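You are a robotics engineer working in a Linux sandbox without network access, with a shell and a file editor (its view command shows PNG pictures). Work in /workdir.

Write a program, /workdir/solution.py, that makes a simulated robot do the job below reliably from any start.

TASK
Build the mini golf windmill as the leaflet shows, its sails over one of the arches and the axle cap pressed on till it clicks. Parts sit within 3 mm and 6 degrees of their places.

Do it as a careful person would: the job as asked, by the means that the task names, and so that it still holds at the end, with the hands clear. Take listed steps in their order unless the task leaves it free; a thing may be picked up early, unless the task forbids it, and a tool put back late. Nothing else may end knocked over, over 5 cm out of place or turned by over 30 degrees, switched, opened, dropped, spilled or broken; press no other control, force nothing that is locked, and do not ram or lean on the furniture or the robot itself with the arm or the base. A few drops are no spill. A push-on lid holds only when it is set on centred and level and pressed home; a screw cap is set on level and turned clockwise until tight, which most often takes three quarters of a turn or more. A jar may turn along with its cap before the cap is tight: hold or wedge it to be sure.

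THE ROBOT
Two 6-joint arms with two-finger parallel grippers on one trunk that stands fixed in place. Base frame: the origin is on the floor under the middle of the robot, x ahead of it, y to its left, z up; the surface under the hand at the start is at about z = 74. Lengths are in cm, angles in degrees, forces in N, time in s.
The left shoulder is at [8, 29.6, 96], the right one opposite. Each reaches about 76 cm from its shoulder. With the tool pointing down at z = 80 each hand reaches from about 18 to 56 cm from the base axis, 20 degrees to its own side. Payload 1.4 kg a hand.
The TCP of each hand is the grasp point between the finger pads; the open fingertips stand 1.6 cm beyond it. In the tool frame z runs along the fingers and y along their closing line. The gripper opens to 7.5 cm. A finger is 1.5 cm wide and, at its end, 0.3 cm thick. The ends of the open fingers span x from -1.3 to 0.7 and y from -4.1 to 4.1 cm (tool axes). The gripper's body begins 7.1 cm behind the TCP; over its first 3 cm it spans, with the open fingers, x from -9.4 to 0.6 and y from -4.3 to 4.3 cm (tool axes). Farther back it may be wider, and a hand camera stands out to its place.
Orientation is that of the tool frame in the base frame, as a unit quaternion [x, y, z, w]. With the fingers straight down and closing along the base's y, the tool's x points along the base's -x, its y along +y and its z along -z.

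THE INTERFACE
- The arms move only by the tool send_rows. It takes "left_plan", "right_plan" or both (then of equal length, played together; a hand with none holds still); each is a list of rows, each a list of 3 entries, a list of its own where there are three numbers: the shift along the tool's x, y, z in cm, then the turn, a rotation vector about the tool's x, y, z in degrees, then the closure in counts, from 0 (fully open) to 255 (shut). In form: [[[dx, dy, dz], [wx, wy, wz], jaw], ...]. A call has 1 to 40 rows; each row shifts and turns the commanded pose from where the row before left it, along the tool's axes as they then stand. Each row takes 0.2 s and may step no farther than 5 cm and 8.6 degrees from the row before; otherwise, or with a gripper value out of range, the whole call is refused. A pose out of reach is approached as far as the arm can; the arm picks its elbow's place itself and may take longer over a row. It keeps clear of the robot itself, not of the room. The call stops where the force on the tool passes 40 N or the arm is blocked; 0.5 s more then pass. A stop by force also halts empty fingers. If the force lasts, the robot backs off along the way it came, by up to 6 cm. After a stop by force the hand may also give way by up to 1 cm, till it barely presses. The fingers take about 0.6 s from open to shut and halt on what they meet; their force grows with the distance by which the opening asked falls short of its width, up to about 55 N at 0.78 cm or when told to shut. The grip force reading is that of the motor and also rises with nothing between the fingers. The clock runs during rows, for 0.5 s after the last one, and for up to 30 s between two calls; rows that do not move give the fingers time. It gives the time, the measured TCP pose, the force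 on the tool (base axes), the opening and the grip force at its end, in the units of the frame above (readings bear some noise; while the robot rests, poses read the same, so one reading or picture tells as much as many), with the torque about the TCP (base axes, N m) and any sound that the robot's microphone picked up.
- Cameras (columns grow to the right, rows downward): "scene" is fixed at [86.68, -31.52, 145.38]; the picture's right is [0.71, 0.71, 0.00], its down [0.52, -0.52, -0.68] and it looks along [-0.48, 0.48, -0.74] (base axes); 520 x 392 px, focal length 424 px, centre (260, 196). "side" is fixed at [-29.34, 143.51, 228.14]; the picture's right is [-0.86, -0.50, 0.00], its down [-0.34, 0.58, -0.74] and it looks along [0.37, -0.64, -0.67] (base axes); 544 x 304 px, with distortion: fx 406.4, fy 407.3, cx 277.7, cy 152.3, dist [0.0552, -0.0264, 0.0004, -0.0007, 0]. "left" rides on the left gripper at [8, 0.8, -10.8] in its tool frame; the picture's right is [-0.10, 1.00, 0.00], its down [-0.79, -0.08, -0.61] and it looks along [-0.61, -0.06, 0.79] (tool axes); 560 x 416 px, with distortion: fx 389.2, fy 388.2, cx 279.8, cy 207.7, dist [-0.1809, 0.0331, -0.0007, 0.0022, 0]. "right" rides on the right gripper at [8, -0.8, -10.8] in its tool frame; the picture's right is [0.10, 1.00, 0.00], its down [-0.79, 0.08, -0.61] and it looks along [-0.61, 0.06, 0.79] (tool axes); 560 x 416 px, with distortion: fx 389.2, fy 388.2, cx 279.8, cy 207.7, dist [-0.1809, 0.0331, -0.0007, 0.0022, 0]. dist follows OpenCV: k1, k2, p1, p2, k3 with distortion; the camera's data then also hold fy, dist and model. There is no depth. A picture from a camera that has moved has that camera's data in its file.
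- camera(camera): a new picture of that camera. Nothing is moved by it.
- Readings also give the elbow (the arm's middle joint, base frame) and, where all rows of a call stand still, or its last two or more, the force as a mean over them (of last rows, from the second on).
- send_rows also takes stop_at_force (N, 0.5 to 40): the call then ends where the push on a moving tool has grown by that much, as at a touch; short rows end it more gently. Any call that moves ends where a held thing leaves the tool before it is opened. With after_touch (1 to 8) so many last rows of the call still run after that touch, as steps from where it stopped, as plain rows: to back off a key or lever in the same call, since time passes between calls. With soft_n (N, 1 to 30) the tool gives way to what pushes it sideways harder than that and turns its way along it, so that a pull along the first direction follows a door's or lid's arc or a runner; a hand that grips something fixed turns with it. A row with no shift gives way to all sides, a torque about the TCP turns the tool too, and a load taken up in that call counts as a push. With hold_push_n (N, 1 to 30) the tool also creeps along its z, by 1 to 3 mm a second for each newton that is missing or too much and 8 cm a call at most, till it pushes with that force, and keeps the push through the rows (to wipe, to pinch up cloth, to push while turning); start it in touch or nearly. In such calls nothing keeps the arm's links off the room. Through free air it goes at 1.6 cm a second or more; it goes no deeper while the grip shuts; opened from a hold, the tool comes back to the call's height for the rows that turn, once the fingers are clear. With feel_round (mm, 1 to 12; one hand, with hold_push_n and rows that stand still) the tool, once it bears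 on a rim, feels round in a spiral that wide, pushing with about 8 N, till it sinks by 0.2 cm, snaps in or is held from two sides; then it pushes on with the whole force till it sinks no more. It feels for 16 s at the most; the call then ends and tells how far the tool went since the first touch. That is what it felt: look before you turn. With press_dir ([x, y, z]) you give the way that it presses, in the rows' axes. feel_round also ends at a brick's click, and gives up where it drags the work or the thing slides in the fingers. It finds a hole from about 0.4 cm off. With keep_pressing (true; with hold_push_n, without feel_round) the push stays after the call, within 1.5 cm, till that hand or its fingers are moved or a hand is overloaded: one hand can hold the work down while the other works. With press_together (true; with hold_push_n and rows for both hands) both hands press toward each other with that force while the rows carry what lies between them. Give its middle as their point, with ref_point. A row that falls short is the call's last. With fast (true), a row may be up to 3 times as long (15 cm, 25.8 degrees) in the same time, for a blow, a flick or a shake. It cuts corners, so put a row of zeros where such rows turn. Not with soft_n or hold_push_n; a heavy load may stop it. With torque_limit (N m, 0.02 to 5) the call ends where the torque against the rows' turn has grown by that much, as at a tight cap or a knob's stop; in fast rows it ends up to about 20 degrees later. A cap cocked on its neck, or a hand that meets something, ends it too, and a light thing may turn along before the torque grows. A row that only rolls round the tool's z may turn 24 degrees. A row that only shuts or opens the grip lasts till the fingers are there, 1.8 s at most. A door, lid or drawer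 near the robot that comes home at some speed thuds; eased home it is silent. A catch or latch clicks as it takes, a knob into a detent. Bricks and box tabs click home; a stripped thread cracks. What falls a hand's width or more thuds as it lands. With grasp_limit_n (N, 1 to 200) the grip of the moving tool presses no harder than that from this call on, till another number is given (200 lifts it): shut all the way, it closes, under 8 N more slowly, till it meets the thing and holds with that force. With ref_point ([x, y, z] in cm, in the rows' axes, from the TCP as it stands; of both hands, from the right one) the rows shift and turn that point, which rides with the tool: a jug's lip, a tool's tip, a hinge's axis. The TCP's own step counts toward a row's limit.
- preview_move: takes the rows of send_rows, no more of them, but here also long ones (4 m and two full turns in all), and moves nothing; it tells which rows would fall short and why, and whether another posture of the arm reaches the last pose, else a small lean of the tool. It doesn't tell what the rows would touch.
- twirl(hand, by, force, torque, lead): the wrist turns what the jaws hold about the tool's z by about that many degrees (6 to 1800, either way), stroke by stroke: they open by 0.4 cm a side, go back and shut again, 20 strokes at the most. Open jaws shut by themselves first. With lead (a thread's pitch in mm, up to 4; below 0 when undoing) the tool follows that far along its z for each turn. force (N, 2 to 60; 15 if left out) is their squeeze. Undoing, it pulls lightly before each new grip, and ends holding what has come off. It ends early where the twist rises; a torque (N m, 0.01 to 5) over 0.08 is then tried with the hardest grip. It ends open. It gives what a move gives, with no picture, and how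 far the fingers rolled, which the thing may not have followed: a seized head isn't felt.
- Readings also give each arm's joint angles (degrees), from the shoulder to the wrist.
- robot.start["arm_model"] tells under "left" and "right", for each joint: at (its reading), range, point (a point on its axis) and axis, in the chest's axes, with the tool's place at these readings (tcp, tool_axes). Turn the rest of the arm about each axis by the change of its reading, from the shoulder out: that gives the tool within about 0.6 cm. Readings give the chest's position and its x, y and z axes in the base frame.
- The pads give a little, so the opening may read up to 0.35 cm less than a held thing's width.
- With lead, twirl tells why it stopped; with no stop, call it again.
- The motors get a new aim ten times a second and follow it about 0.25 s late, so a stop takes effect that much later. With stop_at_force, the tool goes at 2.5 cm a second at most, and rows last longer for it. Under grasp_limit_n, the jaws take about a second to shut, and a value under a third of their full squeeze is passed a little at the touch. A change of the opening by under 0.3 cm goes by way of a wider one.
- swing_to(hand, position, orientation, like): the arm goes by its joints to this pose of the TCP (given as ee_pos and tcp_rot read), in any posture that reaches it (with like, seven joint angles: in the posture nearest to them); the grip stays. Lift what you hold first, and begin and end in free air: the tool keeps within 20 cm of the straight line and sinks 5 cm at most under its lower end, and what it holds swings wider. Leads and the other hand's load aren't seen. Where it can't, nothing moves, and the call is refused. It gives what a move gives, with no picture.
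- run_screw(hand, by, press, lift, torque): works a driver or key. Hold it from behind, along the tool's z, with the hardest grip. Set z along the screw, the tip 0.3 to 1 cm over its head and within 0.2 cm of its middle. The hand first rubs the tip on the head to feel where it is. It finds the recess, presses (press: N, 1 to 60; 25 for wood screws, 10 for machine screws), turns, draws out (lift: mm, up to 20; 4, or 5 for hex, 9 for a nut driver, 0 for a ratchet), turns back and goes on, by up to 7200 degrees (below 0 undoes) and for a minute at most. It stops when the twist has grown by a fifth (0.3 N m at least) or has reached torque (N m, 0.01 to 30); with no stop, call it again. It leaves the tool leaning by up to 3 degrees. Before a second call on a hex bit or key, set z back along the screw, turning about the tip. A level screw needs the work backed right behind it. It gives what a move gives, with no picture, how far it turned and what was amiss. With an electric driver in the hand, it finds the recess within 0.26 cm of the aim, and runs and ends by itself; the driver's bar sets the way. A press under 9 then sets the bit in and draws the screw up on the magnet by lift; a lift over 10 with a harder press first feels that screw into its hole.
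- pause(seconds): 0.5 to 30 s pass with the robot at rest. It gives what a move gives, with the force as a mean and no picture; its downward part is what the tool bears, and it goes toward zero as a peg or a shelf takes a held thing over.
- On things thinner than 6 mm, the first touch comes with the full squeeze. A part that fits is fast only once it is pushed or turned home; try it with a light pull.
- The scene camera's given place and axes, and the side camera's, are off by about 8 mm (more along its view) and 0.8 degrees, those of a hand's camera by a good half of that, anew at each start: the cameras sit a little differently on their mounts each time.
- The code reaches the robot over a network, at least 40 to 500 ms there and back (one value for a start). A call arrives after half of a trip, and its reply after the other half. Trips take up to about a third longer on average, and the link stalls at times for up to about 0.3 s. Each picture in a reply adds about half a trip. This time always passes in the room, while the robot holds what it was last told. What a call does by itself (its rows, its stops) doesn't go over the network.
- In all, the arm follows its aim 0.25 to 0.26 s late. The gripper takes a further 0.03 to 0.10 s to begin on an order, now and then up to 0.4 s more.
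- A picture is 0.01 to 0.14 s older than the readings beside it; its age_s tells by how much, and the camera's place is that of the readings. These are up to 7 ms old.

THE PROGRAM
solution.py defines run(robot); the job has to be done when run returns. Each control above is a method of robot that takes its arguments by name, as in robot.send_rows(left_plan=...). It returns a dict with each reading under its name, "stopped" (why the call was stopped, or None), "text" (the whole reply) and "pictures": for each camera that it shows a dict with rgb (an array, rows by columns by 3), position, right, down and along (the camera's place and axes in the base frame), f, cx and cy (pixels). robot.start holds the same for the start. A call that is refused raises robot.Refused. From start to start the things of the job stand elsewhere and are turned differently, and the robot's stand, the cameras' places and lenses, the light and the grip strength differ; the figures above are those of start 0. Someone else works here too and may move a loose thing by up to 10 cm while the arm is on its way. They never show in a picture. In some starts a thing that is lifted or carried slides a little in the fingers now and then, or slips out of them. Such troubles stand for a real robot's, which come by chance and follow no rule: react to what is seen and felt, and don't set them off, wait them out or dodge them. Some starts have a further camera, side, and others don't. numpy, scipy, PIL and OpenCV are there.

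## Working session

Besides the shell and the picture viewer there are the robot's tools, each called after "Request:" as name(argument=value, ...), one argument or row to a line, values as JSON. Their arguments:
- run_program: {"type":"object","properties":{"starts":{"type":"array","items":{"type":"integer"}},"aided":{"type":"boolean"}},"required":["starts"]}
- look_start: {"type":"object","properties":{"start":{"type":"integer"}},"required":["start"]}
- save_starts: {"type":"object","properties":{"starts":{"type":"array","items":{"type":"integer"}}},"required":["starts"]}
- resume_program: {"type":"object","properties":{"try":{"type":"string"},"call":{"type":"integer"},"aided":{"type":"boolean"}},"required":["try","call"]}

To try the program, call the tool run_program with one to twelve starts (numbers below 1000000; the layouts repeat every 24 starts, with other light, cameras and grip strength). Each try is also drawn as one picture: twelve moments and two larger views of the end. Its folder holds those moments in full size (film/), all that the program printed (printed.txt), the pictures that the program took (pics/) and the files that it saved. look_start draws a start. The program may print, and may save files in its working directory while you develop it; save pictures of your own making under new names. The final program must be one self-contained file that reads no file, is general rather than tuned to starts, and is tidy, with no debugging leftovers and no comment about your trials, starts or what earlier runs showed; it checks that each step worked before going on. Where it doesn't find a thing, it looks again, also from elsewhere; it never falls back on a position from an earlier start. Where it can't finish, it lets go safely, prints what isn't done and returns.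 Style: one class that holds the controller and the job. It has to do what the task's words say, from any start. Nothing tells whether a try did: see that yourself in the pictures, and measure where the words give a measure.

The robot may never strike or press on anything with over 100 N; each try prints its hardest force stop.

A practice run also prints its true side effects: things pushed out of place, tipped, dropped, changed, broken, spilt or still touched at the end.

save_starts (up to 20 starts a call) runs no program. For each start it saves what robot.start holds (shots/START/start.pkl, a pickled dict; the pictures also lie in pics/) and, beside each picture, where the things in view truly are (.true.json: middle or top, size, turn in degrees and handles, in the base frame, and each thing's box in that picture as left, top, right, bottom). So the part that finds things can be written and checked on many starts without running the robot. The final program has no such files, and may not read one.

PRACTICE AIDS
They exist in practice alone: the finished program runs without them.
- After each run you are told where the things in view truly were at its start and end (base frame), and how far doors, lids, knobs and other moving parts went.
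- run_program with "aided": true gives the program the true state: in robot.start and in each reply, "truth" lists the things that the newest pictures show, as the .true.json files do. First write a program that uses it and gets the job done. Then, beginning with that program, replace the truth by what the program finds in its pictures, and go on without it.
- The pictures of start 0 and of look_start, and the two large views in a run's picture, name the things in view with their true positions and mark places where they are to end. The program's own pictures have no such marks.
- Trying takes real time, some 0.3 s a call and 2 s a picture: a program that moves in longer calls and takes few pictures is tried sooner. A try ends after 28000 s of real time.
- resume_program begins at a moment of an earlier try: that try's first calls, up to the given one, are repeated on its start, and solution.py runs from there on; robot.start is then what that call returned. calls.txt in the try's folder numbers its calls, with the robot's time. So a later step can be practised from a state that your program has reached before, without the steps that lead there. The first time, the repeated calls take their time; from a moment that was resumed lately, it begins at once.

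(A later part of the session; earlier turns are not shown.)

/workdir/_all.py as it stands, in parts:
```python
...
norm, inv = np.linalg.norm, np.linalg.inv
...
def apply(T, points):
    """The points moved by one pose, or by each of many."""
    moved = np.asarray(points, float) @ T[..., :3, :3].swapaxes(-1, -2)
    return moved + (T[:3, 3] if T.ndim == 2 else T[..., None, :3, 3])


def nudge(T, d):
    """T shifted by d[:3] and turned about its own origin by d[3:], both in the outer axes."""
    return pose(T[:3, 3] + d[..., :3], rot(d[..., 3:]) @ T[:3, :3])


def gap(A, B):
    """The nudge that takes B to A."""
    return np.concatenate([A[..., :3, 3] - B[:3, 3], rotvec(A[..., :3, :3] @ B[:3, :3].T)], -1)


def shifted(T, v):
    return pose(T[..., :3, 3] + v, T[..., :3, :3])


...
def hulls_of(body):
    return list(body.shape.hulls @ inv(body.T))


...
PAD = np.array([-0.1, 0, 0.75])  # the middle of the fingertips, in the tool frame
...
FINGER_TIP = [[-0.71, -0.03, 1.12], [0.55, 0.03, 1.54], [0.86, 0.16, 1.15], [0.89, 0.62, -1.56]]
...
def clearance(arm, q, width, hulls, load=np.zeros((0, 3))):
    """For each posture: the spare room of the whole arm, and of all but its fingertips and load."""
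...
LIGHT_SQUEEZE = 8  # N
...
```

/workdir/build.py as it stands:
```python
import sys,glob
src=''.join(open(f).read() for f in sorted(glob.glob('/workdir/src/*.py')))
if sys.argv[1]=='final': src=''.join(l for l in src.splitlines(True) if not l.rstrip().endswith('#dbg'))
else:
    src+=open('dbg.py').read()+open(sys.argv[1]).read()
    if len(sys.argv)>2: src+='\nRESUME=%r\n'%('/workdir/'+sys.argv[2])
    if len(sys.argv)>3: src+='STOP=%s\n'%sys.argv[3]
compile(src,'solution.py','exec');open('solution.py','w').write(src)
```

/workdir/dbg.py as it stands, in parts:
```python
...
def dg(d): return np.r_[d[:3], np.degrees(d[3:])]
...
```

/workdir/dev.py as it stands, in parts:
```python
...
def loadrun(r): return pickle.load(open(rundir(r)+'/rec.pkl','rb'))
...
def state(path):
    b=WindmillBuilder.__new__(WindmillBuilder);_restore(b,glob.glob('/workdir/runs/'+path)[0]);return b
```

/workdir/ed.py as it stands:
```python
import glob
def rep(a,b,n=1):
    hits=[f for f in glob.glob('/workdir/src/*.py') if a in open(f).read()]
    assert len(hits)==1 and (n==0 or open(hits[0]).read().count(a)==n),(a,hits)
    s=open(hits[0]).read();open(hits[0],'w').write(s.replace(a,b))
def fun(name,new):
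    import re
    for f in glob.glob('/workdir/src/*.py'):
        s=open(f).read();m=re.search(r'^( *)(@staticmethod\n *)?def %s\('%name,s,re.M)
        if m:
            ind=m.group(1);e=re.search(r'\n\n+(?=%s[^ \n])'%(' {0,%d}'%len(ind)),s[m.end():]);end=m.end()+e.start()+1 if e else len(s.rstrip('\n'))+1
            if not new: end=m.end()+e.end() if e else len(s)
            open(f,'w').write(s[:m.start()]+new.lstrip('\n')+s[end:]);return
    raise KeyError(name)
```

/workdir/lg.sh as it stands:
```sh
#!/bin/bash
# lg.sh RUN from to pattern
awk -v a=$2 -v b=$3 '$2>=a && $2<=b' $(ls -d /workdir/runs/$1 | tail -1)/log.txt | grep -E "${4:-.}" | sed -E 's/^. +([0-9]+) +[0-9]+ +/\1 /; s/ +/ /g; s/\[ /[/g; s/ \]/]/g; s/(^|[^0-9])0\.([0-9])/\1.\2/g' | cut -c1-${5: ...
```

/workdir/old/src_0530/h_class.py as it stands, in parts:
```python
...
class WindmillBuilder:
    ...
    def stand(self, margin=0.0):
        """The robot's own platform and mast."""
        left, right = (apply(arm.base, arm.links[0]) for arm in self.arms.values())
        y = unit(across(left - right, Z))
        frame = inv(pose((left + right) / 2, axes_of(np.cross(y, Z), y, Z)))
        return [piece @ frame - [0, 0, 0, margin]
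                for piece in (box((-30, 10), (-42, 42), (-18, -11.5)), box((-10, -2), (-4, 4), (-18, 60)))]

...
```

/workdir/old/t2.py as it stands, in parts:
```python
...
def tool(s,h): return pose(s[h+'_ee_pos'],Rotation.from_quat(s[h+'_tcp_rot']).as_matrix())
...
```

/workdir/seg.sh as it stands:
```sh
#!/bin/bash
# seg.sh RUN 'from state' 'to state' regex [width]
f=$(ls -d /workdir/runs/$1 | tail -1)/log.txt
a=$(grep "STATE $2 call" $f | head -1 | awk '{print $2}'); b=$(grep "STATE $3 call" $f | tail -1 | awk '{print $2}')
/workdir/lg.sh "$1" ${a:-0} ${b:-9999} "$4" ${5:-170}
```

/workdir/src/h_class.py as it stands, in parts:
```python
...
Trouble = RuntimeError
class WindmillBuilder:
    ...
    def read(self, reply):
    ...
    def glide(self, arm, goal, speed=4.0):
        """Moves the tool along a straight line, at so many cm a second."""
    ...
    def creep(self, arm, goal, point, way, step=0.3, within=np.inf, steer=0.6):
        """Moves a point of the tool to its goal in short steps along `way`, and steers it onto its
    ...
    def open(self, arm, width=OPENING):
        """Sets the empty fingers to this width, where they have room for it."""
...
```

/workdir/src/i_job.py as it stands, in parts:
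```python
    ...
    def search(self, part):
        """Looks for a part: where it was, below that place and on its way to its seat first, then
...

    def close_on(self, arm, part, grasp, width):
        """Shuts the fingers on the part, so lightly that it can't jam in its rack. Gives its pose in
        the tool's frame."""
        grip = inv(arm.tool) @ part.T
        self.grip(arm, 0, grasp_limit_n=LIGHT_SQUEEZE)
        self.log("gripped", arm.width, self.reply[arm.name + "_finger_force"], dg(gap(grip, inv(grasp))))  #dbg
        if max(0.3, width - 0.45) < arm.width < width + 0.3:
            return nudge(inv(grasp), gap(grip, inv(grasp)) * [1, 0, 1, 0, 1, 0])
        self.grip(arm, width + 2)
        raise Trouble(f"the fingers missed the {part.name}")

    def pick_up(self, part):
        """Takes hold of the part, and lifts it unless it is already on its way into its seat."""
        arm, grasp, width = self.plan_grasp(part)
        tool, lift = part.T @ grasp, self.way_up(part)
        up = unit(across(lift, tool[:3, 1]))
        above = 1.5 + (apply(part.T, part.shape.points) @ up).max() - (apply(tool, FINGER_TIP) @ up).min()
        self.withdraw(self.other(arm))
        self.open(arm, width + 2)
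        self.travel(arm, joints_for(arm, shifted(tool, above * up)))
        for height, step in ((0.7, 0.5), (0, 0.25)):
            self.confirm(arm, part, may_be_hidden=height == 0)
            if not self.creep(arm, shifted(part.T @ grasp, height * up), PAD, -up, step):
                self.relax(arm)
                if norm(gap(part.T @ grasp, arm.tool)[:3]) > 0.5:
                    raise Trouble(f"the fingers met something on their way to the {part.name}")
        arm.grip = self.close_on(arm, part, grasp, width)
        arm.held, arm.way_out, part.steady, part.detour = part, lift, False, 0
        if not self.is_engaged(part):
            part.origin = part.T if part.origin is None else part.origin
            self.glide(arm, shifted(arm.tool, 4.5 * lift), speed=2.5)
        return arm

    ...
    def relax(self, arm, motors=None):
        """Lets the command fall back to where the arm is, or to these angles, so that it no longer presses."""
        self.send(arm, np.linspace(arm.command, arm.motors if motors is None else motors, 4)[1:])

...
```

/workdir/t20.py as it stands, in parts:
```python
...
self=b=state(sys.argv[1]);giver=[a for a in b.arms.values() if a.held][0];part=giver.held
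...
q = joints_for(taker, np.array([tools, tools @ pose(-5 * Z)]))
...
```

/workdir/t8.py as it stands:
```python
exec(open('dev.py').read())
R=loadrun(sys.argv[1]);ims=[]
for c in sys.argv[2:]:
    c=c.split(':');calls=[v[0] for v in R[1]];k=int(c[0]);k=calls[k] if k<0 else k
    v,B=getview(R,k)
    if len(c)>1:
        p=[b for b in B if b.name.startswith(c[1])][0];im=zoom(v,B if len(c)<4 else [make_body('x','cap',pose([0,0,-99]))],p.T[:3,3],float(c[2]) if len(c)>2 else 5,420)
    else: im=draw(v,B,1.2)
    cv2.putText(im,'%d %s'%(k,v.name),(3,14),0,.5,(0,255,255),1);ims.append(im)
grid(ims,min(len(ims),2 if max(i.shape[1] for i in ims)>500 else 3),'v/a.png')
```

```bash
cd /workdir; ./seg.sh 054_start228 'head done' 'spacer again' 'plan|gripped|confirm|STATE' 150; grep -h gripped runs/054*/log.txt | awk '{printf "%s/%s ", $5,$6}' | fold -w 200 | head -8; grep -h "BOARD" runs/054*/log.txt | tr -d '[]' | awk '{split($9,a,"/"); s=sqrt($6*$6+$7*$7)+0.47*($8<0?-$8:$8); if(a[1]>0.75&&a[2]>100) print $5, s}' | sort -k2 -n | tail -5
```

```text
594 STATE head done call 594 t 751.6
641 plan spacer left 1.76 = .77 + .59 best .77 .45 [0. 0. .06] [-.34 0. -.94]
641 plan spacer right 2.21 = 1.31 + .50 best 1.31 .43 [0. 0. .06] [-.34 0. -.94]
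646 confirm spacer 1.00/20 [-16.83 8.16 .84] 
654 confirm spacer .00/0 [-16.83 8.16 .84] 
659 gripped 3.81 4.8 [-.05 -.08 .08 .16 .13 -.4]
660 STATE trouble 660 call 660 t 854.0
677 plan spacer left 1.92 = .81 + .59 best .79 .45 [0. 0. .06] [-.34 0. -.94]
677 plan spacer right 2.31 = 1.36 + .50 best 1.36 .43 [0. 0. .06] [-.34 0. -.94]
682 confirm spacer 1.00/30 [-16.82 8.12 .84] 
690 confirm spacer .00/0 [-16.82 8.12 .84] 
696 gripped 3.55 5.4 [-.08 -.08 .02 .31 -.14 .1]
697 STATE trouble 697 call 697 t 908.4
726 plan spacer left 1.79 = .78 + .61 best .78 .45 [0. 0. .06] [-.34 0. -.94]
726 plan spacer right 2.56 = 1.37 + .51 best 1.37 .43 [0. 0. .06] [-.34 0. -.94]
731 confirm spacer .86/16 [-16.8 8.15 .78] 
739 confirm spacer .00/0 [-16.8 8.15 .78] 
744 gripped 3.93 4.7 [-.06 -.06 .08 .16 -.38 .02]
745 STATE trouble 745 call 745 t 984.2
763 plan spacer left 1.91 = .79 + .60 best .79 .45 [0. 0. .06] [-.34 0. -.94]
763 plan spacer right 3.70 = 1.50 + 1.08 best 1.50 .43 [0. 0. .17] [-.17 0. -.98]
768 confirm spacer .84/30 [-16.8 8.11 .8] 
776 confirm spacer .00/0 [-16.8 8.11 .8] 
782 gripped 3.63 4.9 [-.09 -.02 .04 .25 -.1 -.06]
783 STATE trouble 783 call 783 t 1043.1
800 plan spacer left 2.54 = .91 + .60 best .77 .45 [0. 0. .06] [-.34 0. -.94]
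800 plan spacer right 2.46 = 1.31 + .51 best 1.31 .43 [0. 0. .06] [-.34 0. -.94]
807 confirm spacer .54/18 [-16.8 8.11 .8] 
815 confirm spacer .00/0 [-16.8 8.11 .8] 
820 gripped 2.29 7.3 [-.13 -.03 .08 .05 -.76 .03]
826 STATE spacer again call 826 t 1119.4
0.62/6.9 0.62/7.2 0.62/6.5 0.62/6.5 3.71/6.9 4.34/8.2 4.98/12.0 2.35/6.7 2.74/8.4 2.69/9.7 0.62/6.4 0.62/4.9 0.62/11.5 0.62/8.9 3.74/8.3 4.42/7.2 4.99/11.4 2.21/9.4 2.74/7.5 2.74/5.7 0.6/10.4 0.6/10.0
 0.62/11.8 0.62/11.2 3.72/6.7 4.42/6.6 4.98/8.1 2.28/8.5 2.76/6.8 2.7/10.6 0.6/9.8 0.62/7.3 0.62/8.3 0.62/9.2 3.72/7.2 4.38/7.6 4.98/11.3 2.2/7.1 2.76/7.4 2.72/8.8 0.6/11.5 0.62/8.9 0.62/9.2 0.62/8.6 
3.73/7.9 4.4/6.9 4.97/9.4 2.35/10.4 2.75/7.9 2.75/9.1 0.61/10.9 0.61/6.7 0.61/8.4 0.65/8.8 3.71/8.1 4.43/4.6 4.97/10.1 2.34/9.1 2.74/9.2 2.74/6.7 0.61/10.1 0.63/7.2 0.63/11.5 0.63/8.8 3.72/7.9 4.37/7.
2 4.98/12.2 2.33/10.5 2.75/7.0 2.77/7.5 0.61/8.5 0.61/9.3 0.63/5.2 0.63/6.4 3.72/7.2 4.25/12.6 4.98/11.2 2.26/7.2 2.74/7.3 2.72/7.0 0.61/9.1 0.61/9.3 0.61/9.0 0.61/9.1 3.75/7.2 4.33/10.7 4.98/9.8 3.81
/4.8 3.55/5.4 3.93/4.7 3.63/4.9 2.29/7.3 2.75/9.6 2.73/4.8 0.59/10.8 0.63/6.7 0.63/9.8 0.63/8.9 3.71/7.7 4.41/8.0 4.97/10.6 2.34/7.1 2.76/6.7 2.76/6.5 0.61/9.2 0.61/11.0 0.62/12.3 0.62/10.6 3.73/7.4 4
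.41/6.9 4.98/8.7 2.2/11.0 2.74/6.5 2.75/9.4 0.61/9.0 0.61/9.1 0.65/8.7 0.61/8.7 3.72/6.3 4.33/8.1 4.98/10.1 2.2/6.6 2.74/7.6 2.7/8.6 side 0.251995
side 0.2887
scene 0.294302
scene 0.318323
side 0.410464
```

```bash
cd /workdir && ./lg.sh 054_start228 654 660 'creep|send' 130; grep -nE "^(PAD|FINGER_TIP|LIGHT_SQUEEZE|SQUEEZE)|PAD =|PAD," src/[a-g]*.py | cut -c1-170 | head; grep -n "def pinches" -A22 src/g_parts.py; grep -n '"spacer"' -A3 src/g_parts.py | head -30; python3 t8.py 054_start228 646 654
```

```text
654 creep [-.38 -.08 -.46 .22 .25 .14] lag [.03 -.21 -.05 -.15 .21 .6] [.6 .7 1.7]
655 send left 1 lag [-.13 .45 -.21 -.32 .51 -.64] F [.6 1.4 1.9] w 4.49 None
655 creep [-.21 -.09 -.32 .12 .25 .16] lag [.05 -.26 -.1 -.25 .2 .61] [.6 1.4 1.9]
656 send left 1 lag [-.2 .26 -.01 -.51 .55 -.69] F [1.3 1.4 5.5] w 4.49 None
656 creep [-.11 -.05 -.1 .03 .13 .19] lag [.01 -.28 -.09 -.35 .07 .59] [1.3 1.4 5.5]
657 send left 1 lag [-.23 .5 .05 -.9 .65 -.77] F [6.6 2.6 11.7] w 4.49 None
657 creep [-.01 -.05 -.11 -.06 .12 .32] lag [0. -.33 -.2 -.45 .04 .66] [6.6 2.6 11.7]
658 send left 1 lag [-.32 .72 -.02 -1.09 .69 -.95] F [7.3 3.4 13.3] w 4.49 None
658 creep [.04 -.07 -.09 -.04 .13 .43] lag [.02 -.39 -.28 -.43 .04 .76] [7.3 3.4 13.3]
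659 send left 2 lag [-.2 .3 .44 -1.55 .73 -.64] F [6.8 3.6 12.9] w 3.81 None
660 send left 2 lag [-.18 .33 .38 -1.34 .43 -.64] F [6.2 2.3 12.4] w 4.41 None
src/e_arm.py:8:PAD = np.array([-0.1, 0, 0.75])  # the middle of the fingertips, in the tool frame
src/e_arm.py:15:FINGER_TIP = [[-0.71, -0.03, 1.12], [0.55, 0.03, 1.54], [0.86, 0.16, 1.15], [0.89, 0.62, -1.56]]
src/g_parts.py:3:SQUEEZE = {"plain wall": 30, "arched wall": 30, "deck": 30, "tube": 8, "head": 12, "spacer": 12,
src/g_parts.py:5:LIGHT_SQUEEZE = 8  # N
src/g_parts.py:27:        T = pose(point - R @ PAD, R)
21:def pinches(point, closing, width, tilts, cost=0.0, floor=None, down=-Z):
22-    """Grasps of a point along the closing line, the fingers tilted about that line: the tool's
23-    pose in the part's frame, the width and a cost. With `floor`, the fingertips reach that level."""
24-    grasps = []
25-    for z, y in itertools.product(turn(closing, np.array(tilts)) @ down, (closing, -closing)):
26-        R = axes_of(np.cross(y, z), y, z)
27-        T = pose(point - R @ PAD, R)
28-        if floor is not None:
29-            T = shifted(T, -down * (floor + (apply(T, FINGER_TIP) @ down).max()))
30-        grasps.append((T, width, cost))
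31-    return grasps
32-
33-
34-def backstops(side):
35-    """Poses of the shut fingers behind the head's back edge on this side, level with the axle."""
36-    tools = []
37-    for angle in (0, 10, 20):
38-        normal = turn(Z, side * angle) @ X
39-        point = np.array([2.5, side * 2.48, AXLE_Z]) + 0.68 * normal
40-        tools += pinches(point, normal, 0, np.arange(-100, 101, 10), 0.01 * abs(angle - 5))
41-    return [(T @ pose(0.8 * Z), width, cost) for T, width, cost in tools if T[1, 2] * side < -0.75]
42-
43-
3:SQUEEZE = {"plain wall": 30, "arched wall": 30, "deck": 30, "tube": 8, "head": 12, "spacer": 12,
4-           "sails": 15, "cap": 20}  # N
5-LIGHT_SQUEEZE = 8  # N
6-AT_REST = spread(0.05, 0.4)  # how well the pose of an undisturbed thing is known
--
126:        make_part("spacer", "spacer", spacer, either_end, [EYE, on_side], "head",
127-                  on_axle(0.8), [4.6], -0.8),
128-        make_part("sail cross", "sails", sails, spins(4), [EYE, upside_down], "head",
129-                  on_axle(1.6), [3.0], 0),
```

View /workdir/v/a.png

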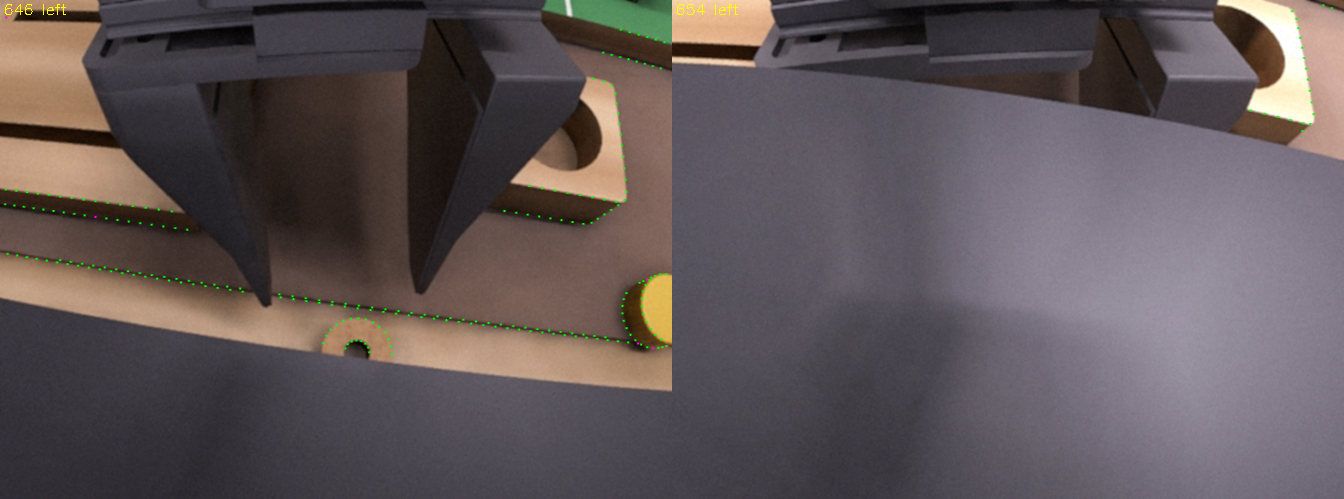

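```bash
cd /workdir && cat > t57.py <<'E'
import re,glob,sys,numpy as np
out=[]
for d in sorted(sum([glob.glob('runs/%s*'%a) for a in sys.argv[1:]],[])):
    L=open(d+'/log.txt').read().split('\n')
    for i,l in enumerate(L):
        if ' plan ' in l: part=re.search(r'plan (.*) (left|right)',l)[1]
        if ' gripped ' in l:
            F=np.array(re.search(r'F \[([^\]]*)\]',L[i-1])[1].split(),float)
            out.append((np.linalg.norm(F),d[5:],part,F,l.split()[4]))
print(len(out))
for o in sorted(out,key=lambda o:-o[0])[:14]: print(*o[1:])
E
python3 t57.py 040 044 049 054; cat > t58.py <<'E'
exec(open('dev.py').read())
R=loadrun('054_start228');b=state('054_start228/state_trouble_660.pkl');a=b.arms['left']
for n in (654,655,656,657,658):
    b.read(R[0][n][2]);r=R[0][n][2]
    print(n,'tip z %.2f'%min(apply(a.tool,np.array(FINGER_TIP)*[1,s,1]+[0,s*a.width/2,0])[:,2].min() for s in(1,-1)),'stand',clearance(a,a.q[None],a.width,list(hulls_of(b.stand))),'board',clearance(a,a.q[None],a.width,list(hulls_of(b.board))),r['left_wrist_force'],r['left_torque'])
print(a.tool.round(2),b.stand.T[:3,3])
E
python3 t58.py; grep -n "spacer = " -A4 src/g_parts.py
```

```text
446
054_start228 spacer [ 6.4  3.3 14.5] 3.93
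054_start228 spacer [ 6.7  1.6 14.6] 3.63
054_start228 spacer [ 6.9  2.1 14.2] 3.55
054_start228 spacer [ 6.8  3.6 12.9] 3.81
040_start156 spacer [5.5 0.6 7.7] 2.29
054_start224 cap [ 0.9 -3.   7.5] 2.77
054_start228 spacer [3.5 1.4 6.9] 2.29
049_start204 spacer [2.6 1.4 6.4] 2.29
054_start216 deck [-5.2  4.   1.7] 3.71
049_start208 cap [ 0.  -2.1  6.4] 2.7
044_start183 first plain wall [2.3 2.9 5.2] 0.57
049_start205 first plain wall [-5.2  3.1  1.5] 0.58
049_start210 second arched wall [ 1.7 -0.5  5.8] 0.6
049_start201 second plain wall [ 0.6 -0.4  6. ] 0.58
90:    spacer = pinches([0, 0, 0], Y, 2.4, np.arange(0, 61, 10), floor=-0.5)
91-    sails = [grasp for R in turn(Z, np.array([47, 57]))  # the hand's camera looks between two sails
92-             for grasp in pinches([0, 0, 1], R @ Y, 2.8, np.arange(0, 41, 10), floor=0.8)]
93-    cap = pinches([0, 0, 1], Y, 2.8, np.arange(0, 41, 10), floor=0.3)
94-    # Grasps for parts that have fallen over.Traceback (most recent call last):
  File "/workdir/t58.py", line 4, in <module>
    b.read(R[0][n][2]);r=R[0][n][2]
    ~~~~~~^^^^^^^^^^^^
  File "/workdir/_all.py", line 1026, in read
    R = Rotation.from_quat(reply[arm.name + "_tcp_rot"]).as_matrix()
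                           ~~~~~^^^^^^^^^^^^^^^^^^^^^^^
KeyError: 'left_tcp_rot'
```

```bash
cd /workdir && sed -i 's/(654,655/(652,655/' t58.py && python3 t58.py; grep -n "def clearance" -B42 -A16 src/e_arm.py | cut -c1-130; sed -n 8,24p src/e_arm.py
```

```text
652 tip z 0.85 stand (array([0.73]), array([0.73])) board (array([0.38]), array([0.82])) [-0.1, 1.2, 0.3] [0.03, 0.01, -0.03]
655 tip z 0.64 stand (array([0.52]), array([0.52])) board (array([0.26]), array([0.74])) [0.6, 1.4, 1.9] [0.04, 0.0, -0.05]
656 tip z 0.43 stand (array([0.49]), array([0.49])) board (array([0.07]), array([0.61])) [1.3, 1.4, 5.5] [0.16, -0.02, -0.09]
657 tip z 0.44 stand (array([0.41]), array([0.41])) board (array([0.15]), array([0.63])) [6.6, 2.6, 11.7] [0.31, -0.13, -0.19]
658 tip z 0.42 stand (array([0.4]), array([0.4])) board (array([0.17]), array([0.61])) [7.3, 3.4, 13.3] [0.33, -0.13, -0.21]
[[ -0.91  -0.23  -0.34 -16.71]
 [ -0.21   0.97  -0.08   8.27]
 [  0.35  -0.    -0.94   1.72]
 [  0.     0.     0.     1.  ]] [-34.24  -6.91 -73.83]
177-
178-
179-def take_up(arm, change):
180-    """What to add to a change of the commands, so that friction doesn't swallow its beginning."""
181-    return 0.85 * (FRICTION * np.sign(change) - arm.lead) * np.minimum(1, abs(change) / (0.25 * DEGREE))
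182-
183-
184-def limbs(arm, q):
185-    """The arm and the hand's camera as capsules in the world: ends, radius, number of samples."""
186-    links = arm.base @ frames(arm, q)
187-    camera = apply(arm.told_mount, -1.2 * Z)
188-
189-    def at(link, point=np.zeros(3)):
190-        return links[..., link, :3, :3] @ point + links[..., link, :3, 3]
191-
192-    knee = at(2, arm.links[3] * X)
193-    return [(at(1), at(2), 4.5, 3), (at(2), knee, 4.5, 2), (knee, at(3), 3.5, 8),
194-            (at(2), at(3), 4.5, 8), (at(3, -Y), at(3, Y), 3.8, 2),
195-            (at(4), at(4, -5 * X), 3.6, 3), (at(4), at(5, 5.5 * Z), 3.3, 3),
196-            (at(5, 3 * Z), at(6, camera), 0.7, 7), (at(6, camera), at(6, camera + 0.1 * X), 1.8, 1)]
197-
198-
199-@functools.lru_cache
200-def hand_hulls(width):
201-    levels = finger_points(FINGER[:, 0], width)
202-    return np.array([hull(finger[i:i + 2].reshape(-1, 3)) for finger in levels
203-                     for i in range(len(FINGER) - 1)] + [box(*PALM)])
204-
205-
206-def arm_hulls(arm, q, width, loaded=True):
207-    hand = list(hand_hulls(width)) + (list(arm.held.shape.hulls @ inv(arm.grip)) if loaded and arm.held else [])
208-    return list(hand @ inv(tool_at(arm, q))) + [capsule(*limb[:3]) for limb in limbs(arm, q)]
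209-
210-
211-def hand_cloud(width):
212-    """Points on the gripper in the tool frame, and the room that each needs."""
213-    fingers = finger_points(np.r_[1.56, 1.12, np.arange(0.6, -3, -0.6), np.arange(-3, -6.5, -1)], width)
214-    fingers = fingers.reshape(-1, 3)
215-    palm = list(itertools.product(np.linspace(*PALM[0], 6), np.linspace(*PALM[1], 6), PALM[2]))
216-    return np.vstack([fingers, palm]), np.r_[0.1 + 0.05 * (1.56 - fingers[:, 2]), np.full(len(palm), 0.6)]
217-
218-
219:def clearance(arm, q, width, hulls, load=np.zeros((0, 3))):
220-    """For each posture: the spare room of the whole arm, and of all but its fingertips and load."""
221-    hand, needs = hand_cloud(width)
222-    clouds, needs = [apply(tool_at(arm, q), np.vstack([hand, load]))], [needs, np.zeros(len(load))]
223-    for a, b, radius, count in limbs(arm, q):
224-        clouds.append(np.linspace(b, a, count, endpoint=False, axis=1))
225-        needs.append(np.full(count, radius + 0.4))
226-    needs = np.concatenate(needs)
227-    spare = distance(np.concatenate(clouds, 1), hulls) - needs
228-    return spare.min(1), spare[:, needs > 0.25].min(1)
229-
230-
231-def hands_apart(grasps, widths, other_grasp, other_width):
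232-    """The spare room between two hands on one part, for each of the first one's grasps."""
233-    hulls = hand_hulls(other_width + 1.2) @ inv(other_grasp)
234-    room = np.zeros(grasps.shape[:-2])
235-    for width in np.unique(widths):
PAD = np.array([-0.1, 0, 0.75])  # the middle of the fingertips, in the tool frame

# A finger's cross-sections: tool z, back and front x, and thickness.
FINGER = np.array([[-8, -9.4, 0.9, 2.4], [-6, -9.4, 0.9, 2.4], [-5.3, -6.4, 0.9, 2.3],
                   [-3.4, -4.75, 0.9, 1.45], [-1.5, -2.95, 0.9, 0.62], [0, -1.65, 0.88, 0.42],
                   [1.12, -0.71, 0.86, 0.3], [1.56, 0.45, 0.6, 0.25]])
# The fingers' outlines as the hand's camera sees them, with y counted from the pad.
FINGER_TIP = [[-0.71, -0.03, 1.12], [0.55, 0.03, 1.54], [0.86, 0.16, 1.15], [0.89, 0.62, -1.56]]
FINGER_LINES = (np.array([[-5.24, 0.23, -4.04]] + FINGER_TIP + [[0.91, 2.31, -5.66]]),
                np.array([[-4.71, 0.19, -3.36]] + FINGER_TIP + [[0.82, 2.23, -5.22]]))
PALM = ((-9.4, 0.9), (-4.5, 4.5), (-10.1, -6.2))


def finger_shape(side, width):
    return make_shape([wire((line + Y * width / 2) * [1, s, 1], np.array([-0.3, s * (0.5 + width / 2), -3]),
                            "finger", unit(X - Z)) for line, s in zip(FINGER_LINES, (-side, side))], 0.15)
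```

```bash
cd /workdir && cat > e1.py <<'E'
from ed import *
fun('close_on','''    def close_on(self, arm, part, grasp, width):
        """Shuts the fingers on the part, so lightly that it can't jam in its rack. Gives its pose in
        the tool's frame."""
        for _ in range(2):
            grip = inv(arm.tool) @ part.T
            self.grip(arm, 0, grasp_limit_n=LIGHT_SQUEEZE)
            self.log("gripped", arm.width, self.reply[arm.name + "_finger_force"], dg(gap(grip, inv(grasp))))  #dbg
            if max(0.3, width - 0.45) < arm.width < width + 0.3:
                return nudge(inv(grasp), gap(grip, inv(grasp)) * [1, 0, 1, 0, 1, 0])
            self.grip(arm, width + 2)
            self.glide(arm, shifted(arm.tool, 0.2 * arm.way_out))  # a fingertip may be stuck on the ground
        raise Trouble(f"the fingers missed the {part.name}")
''')
rep('''            if not self.creep(arm, shifted(part.T @ grasp, height * up), PAD, -up, step):
''','''            if not self.creep(arm, shifted(part.T @ grasp, height * up), PAD, -up, step):
''')
rep('''        arm.grip = self.close_on(arm, part, grasp, width)
''','''        if arm.force @ up > 6:
            self.relax(arm)
        arm.grip = self.close_on(arm, part, grasp, width)
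''')
E
python3 e1.py; ./seg.sh 054_start219 'sail cross' 'sail cross done' 'measure|BARRED|TROUBLE|STRAI|observer' 125;  ./seg.sh 054_start223 'deck' 'deck done' 'measure|BARRED|RETRY|observer' 100
```

```text
771 observer left [-.15 .92 .37] side [-.02 .95 .3]
774 measure sail cross .87/380 .93/100 [-5.16 -.26 -.51 -.03 1.05 .17] slid [-.1 .01 -.06 -.06 .41 .11] on [6.53 -.07 19.5] 
787 measure sail cross .80/388 .85/104 [-3.88 -.03 .16 -0. .01 .24] slid [.01 .01 .01 .14 .07 .1] on [6.53 -.06 19.48] 
797 measure sail cross .83/424 .89/102 [-3.19 -.06 .1 -.01 .2 .06] slid [0. -.02 .01 .01 .05 -.01] on [6.55 -.07 19.47] 
809 measure sail cross .80/435 .88/98 [-2.6 -.03 .14 .02 -.78 -.16] slid [0. .01 -.01 -.08 -.18 .01] on [6.64 -.08 19.49] 
820 measure sail cross .82/435 .89/98 [-2.12 .01 .24 .09 -3.18 -.6] slid [-0. -0. -.01 -.14 -.09 -.01] on [6.9 -.05 19.52] 
820 TROUBLE the sail cross hasn't gone onto the axle
826 observer left [-.4 .7 .59] side [-.41 .7 .58]
829 measure sail cross .82/433 .88/74 [-2.04 -.03 .21 .08 -3.07 -.24] slid [.01 -.01 .02 .1 .02 .02] on [6.9 -.05 19.54] 
838 measure sail cross .85/445 .98/74 [-3.07 -.04 .49 -.11 3.1 -.06] slid [0. .01 .04 .07 .19 0.] on [6.46 -.08 19.54] 
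847 measure sail cross .72/440 .86/96 [-4. -.07 .31 -.01 .29 -.09] slid [-0. 0. -.04 .01 -.03 .01] on [6.5 -.08 19.51] 
858 measure sail cross .82/442 .92/89 [-3.42 .04 .18 -.02 .38 .06] slid [.02 .01 -.02 -.02 -.06 .04] on [6.55 -.1 19.48] 
869 measure sail cross .81/439 .90/87 [-3.24 -.13 .09 -.01 .35 .12] slid [-.02 -.02 .02 -.1 -.08 -.04] on [6.54 -.09 19.46] 
882 measure sail cross .79/440 .87/79 [-2.41 -.11 .1 0. -.02 -.23] slid [-0. 0. 0. -.03 .03 -.01] on [6.53 -.09 19.46] 
892 measure sail cross .83/438 .90/73 [-1.84 -.03 .12 .03 -.7 -.09] slid [-0. 0. -.01 -.09 -.15 -.01] on [6.61 -.07 19.46] 
892 STRAIGHTEN sail cross -2.068824385696857
906 measure sail cross .81/432 .90/70 [-1.55 -.03 .1 .01 -.45 -1.73] slid [0. -0. .01 .07 .11 .03] on [6.5 -.05 19.47] 
453 observer left [-.49 .86 .18] side [-.53 .85 -0.]
456 measure deck .98/355 .93/30 [-.37 .04 3.13 -.09 .15 -2.15] slid [.08 .02 .04 1.52 -.44 1.7] on [
464 measure deck .98/387 .96/36 [.01 -.08 1.82 -.14 -.31 -1.26] slid [-0. -.03 -.01 .11 -.03 .02] on
472 measure deck .99/387 .96/38 [-.01 -.13 1.31 -.23 -.13 -1.29] slid [.01 -.01 -.01 -.04 .11 .02] o
478 measure deck .99/388 .96/38 [-.03 -.09 1.33 -.21 -.08 -1.2] slid [0. -0. .02 .04 .05 .02] on [6.
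484 BARRED deck [1.13 .34 1.01]
488 measure deck .95/392 .96/38 [.1 .26 1.25 -.23 .46 .06] slid [.02 .06 -.04 -.07 1.22 .01] on [6.4
488 RETRY deck 1.2 [1.25 .28 .52]
496 observer left [-.74 .65 .17] side [-.69 .56 -.46]
499 measure deck .96/361 .96/67 [-.01 -.02 2.64 -.93 .91 -.1] slid [-0. -.03 .02 .01 -.02 .03] on [6
506 measure deck .97/387 .93/71 [.08 .03 1.94 -.36 -.17 .07] slid [0. 0. -.03 .05 -0. .03] on [6.45 
515 measure deck .96/388 .94/66 [-0. -.03 1.5 -.27 -.28 .18] slid [-.01 -0. -.01 -.04 -.03 -.05] on 
522 BARRED deck [1.09 .31 1.04]
526 measure deck .95/384 .92/65 [.18 .22 1.22 -.12 -.05 .16] slid [.03 .02 -.02 .06 1.02 .04] on [6.
526 RETRY deck 1.2 [1.22 .28 .21]
535 measure deck .97/370 .93/57 [-.11 -.04 2.54 -.76 .61 .22] slid [.01 -.02 0. -.03 -0. .12] on [6.
542 measure deck .96/389 .94/53 [.08 .07 1.93 -.27 -.67 .19] slid [-0. .01 -.02 .04 .03 -.05] on [6.
550 measure deck .97/389 .94/53 [.03 .01 1.54 -.21 -.91 .12] slid [-0. 0. -0. 0. .08 .01] on [6.52 -
557 BARRED deck [1.05 .32 1.08]
561 measure deck .96/384 .93/51 [.12 .18 1.23 -.17 -.06 .24] slid [.02 .01 -.03 .01 .64 -.02] on [6.
561 RETRY deck 1.2 [1.23 .21 .3]
570 observer left [-.76 .64 .15] side [-.91 .42 -.06]
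573 measure deck .94/336 .98/55 [.02 .05 2.68 -.48 .05 -.11] slid [.01 -.02 .03 -.01 .09 .11] on [6.
582 measure deck .97/372 .97/54 [.2 -.08 2. -.25 -1.05 -.36] slid [-.02 -.02 -.03 .05 -.09 -.03] on 
591 measure deck .97/380 .96/58 [.09 -.09 1.36 -.26 -.41 -.19] slid [.01 .02 .03 .01 .03 -.07] on [6
599 measure deck .96/383 .93/72 [.03 -.04 .59 -.06 0. .05] slid [-.01 0. -.02 .02 -.05 .1] on [6.5 -
604 measure deck .99/352 .93/79 [.02 -.01 .07 -.05 .16 -.12] slid [0. -.01 -0. .05 .12 .04] on [6.53
```

```bash
cd /workdir && python3 build.py final && wc solution.py && grep -nE "dbg|self\.log|self\.save|self\.tru|_L\b|pickle|open\(\"|start [0-9]|print\(" solution.py; grep -c "^class " solution.py; awk 'length>112' solution.py; python3 -m pyflakes solution.py 2>&1 | head; python3 - <<'E'
import ast,re,collections
s=open('solution.py').read();t=ast.parse(s)
names=collections.Counter(re.findall(r'[A-Za-z_]\w*',s))
for n in ast.walk(t):
    if isinstance(n,ast.FunctionDef):
        if names[n.name]<2: print('unused def',n.name)
        loads={x.id for x in ast.walk(n) if isinstance(x,ast.Name) and isinstance(x.ctx,ast.Load)}
        st={x.id for x in ast.walk(n) if isinstance(x,ast.Name) and isinstance(x.ctx,ast.Store)}|{a.arg for a in n.args.args}
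        if st-loads-{'_','self'}: print(n.name,st-loads-{'_','self'})
for n in t.body:
    if isinstance(n,(ast.Assign,)):
        for x in ast.walk(n.targets[0]):
            if isinstance(x,ast.Name) and names[x.id]<2: print('unused',x.id)
    if isinstance(n,(ast.Import,ast.ImportFrom)):
        for a in n.names:
            if names[a.asname or a.name]<2: print('unused import',a.name)
E
sed -n 1,32p solution.py; grep -nE "#" solution.py | grep -v -- "-----" | sed -E 's/^([0-9]+):.*# /\1 /' | cut -c1-120
```

```text
  2204  14159 114854 solution.py
2185:                print(f"Setback: {trouble}")
2200:        print(f"Not done: {', '.join(missing)}." if missing else "The windmill is built.")
1
python3.13: No module named pyflakes
unused def run
unused def __init__
"""Builds the mini golf windmill with two arms, guided by edge models fitted to the pictures.

Lengths are in cm, joint angles in radians and poses are 4 x 4 matrices. "World" is the frame of the
work board: its origin lies on the table under the board's middle, x points away from the robot.
"""
import contextlib
import functools
import itertools
import re
from types import SimpleNamespace as Record

import cv2
import numpy as np
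from scipy import ndimage
from scipy.linalg import block_diag
from scipy.sparse.csgraph import dijkstra
from scipy.spatial.transform import Rotation

# ---------------------------------------------------------------- geometry

EYE = np.eye(3)
X, Y, Z = EYE
DEGREE = np.pi / 180
norm, inv = np.linalg.norm, np.linalg.inv


def unit(v):
    return v / (norm(v, axis=-1, keepdims=True) + 1e-12)


def rot(w):
    """Rotation matrices of rotation vectors."""
132 Mean and spread of log(red / green), log(blue / green) and log brightness, after white balance.
162 The outline's two axes and the extrusion's axis of a prism, as columns.
275 in the robot's base frame
277 the middle of the base's top
279 in the head's frame
281 swaps the cap's ends
351 the readings' entries that move
353 N m per radian
354 how far a turning wrist joint trails its command
356 the middle of the fingertips, in the tool frame
358 A finger's cross-sections: tool z, back and front x, and thickness.
362 The fingers' outlines as the hand's camera sees them, with y counted from the pad.
400 What is estimated: four kinds of joint error, the chest's pose in the world, the camera's mount.
457 A joint's true angle differs from its motor's by an offset, a sag per N m of weight, a play that
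458 follows the weight's sign, and a rest that holds only near the present posture.
461 here the offsets turn the tool but do not shift it
462 N
609 pixels
816 The points of one edge share their error, so a long edge counts less than its length.
867 N
868 N
869 how well the pose of an undisturbed thing is known
870 How much a thing may shift (cm) and turn (degrees) unnoticed between two looks, in its own axes.
873 How many degrees an upright thing turns till it looks the same.
875 N
876 the cost of passing a part from hand to hand
877 the cost of laying it down and taking it anew
923 An arched wall slides home by itself, so an arm at the end of its reach may let it go short of
924 its seat, and leaning toward the robot as far as the slots allow. A leaning wall would wedge in
925 the slots' upper half, so it makes a detour and comes down beside them.
954 the hand's camera looks between two sails
957 Grasps for parts that have fallen over.
1046 the elbow stays bent
1425 it may lean on something
1589 too much has changed for them to fit
1705 a fingertip may be stuck on the ground
2067 fingers that rub on the axle would drag the mill along
2105 of its equal poses, the one from which the next part's seat is counted
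```

```bash
cd /workdir && cp -r src old/src_1850 && cp solution.py old/final_1850.py
```

```text
(no output)
```

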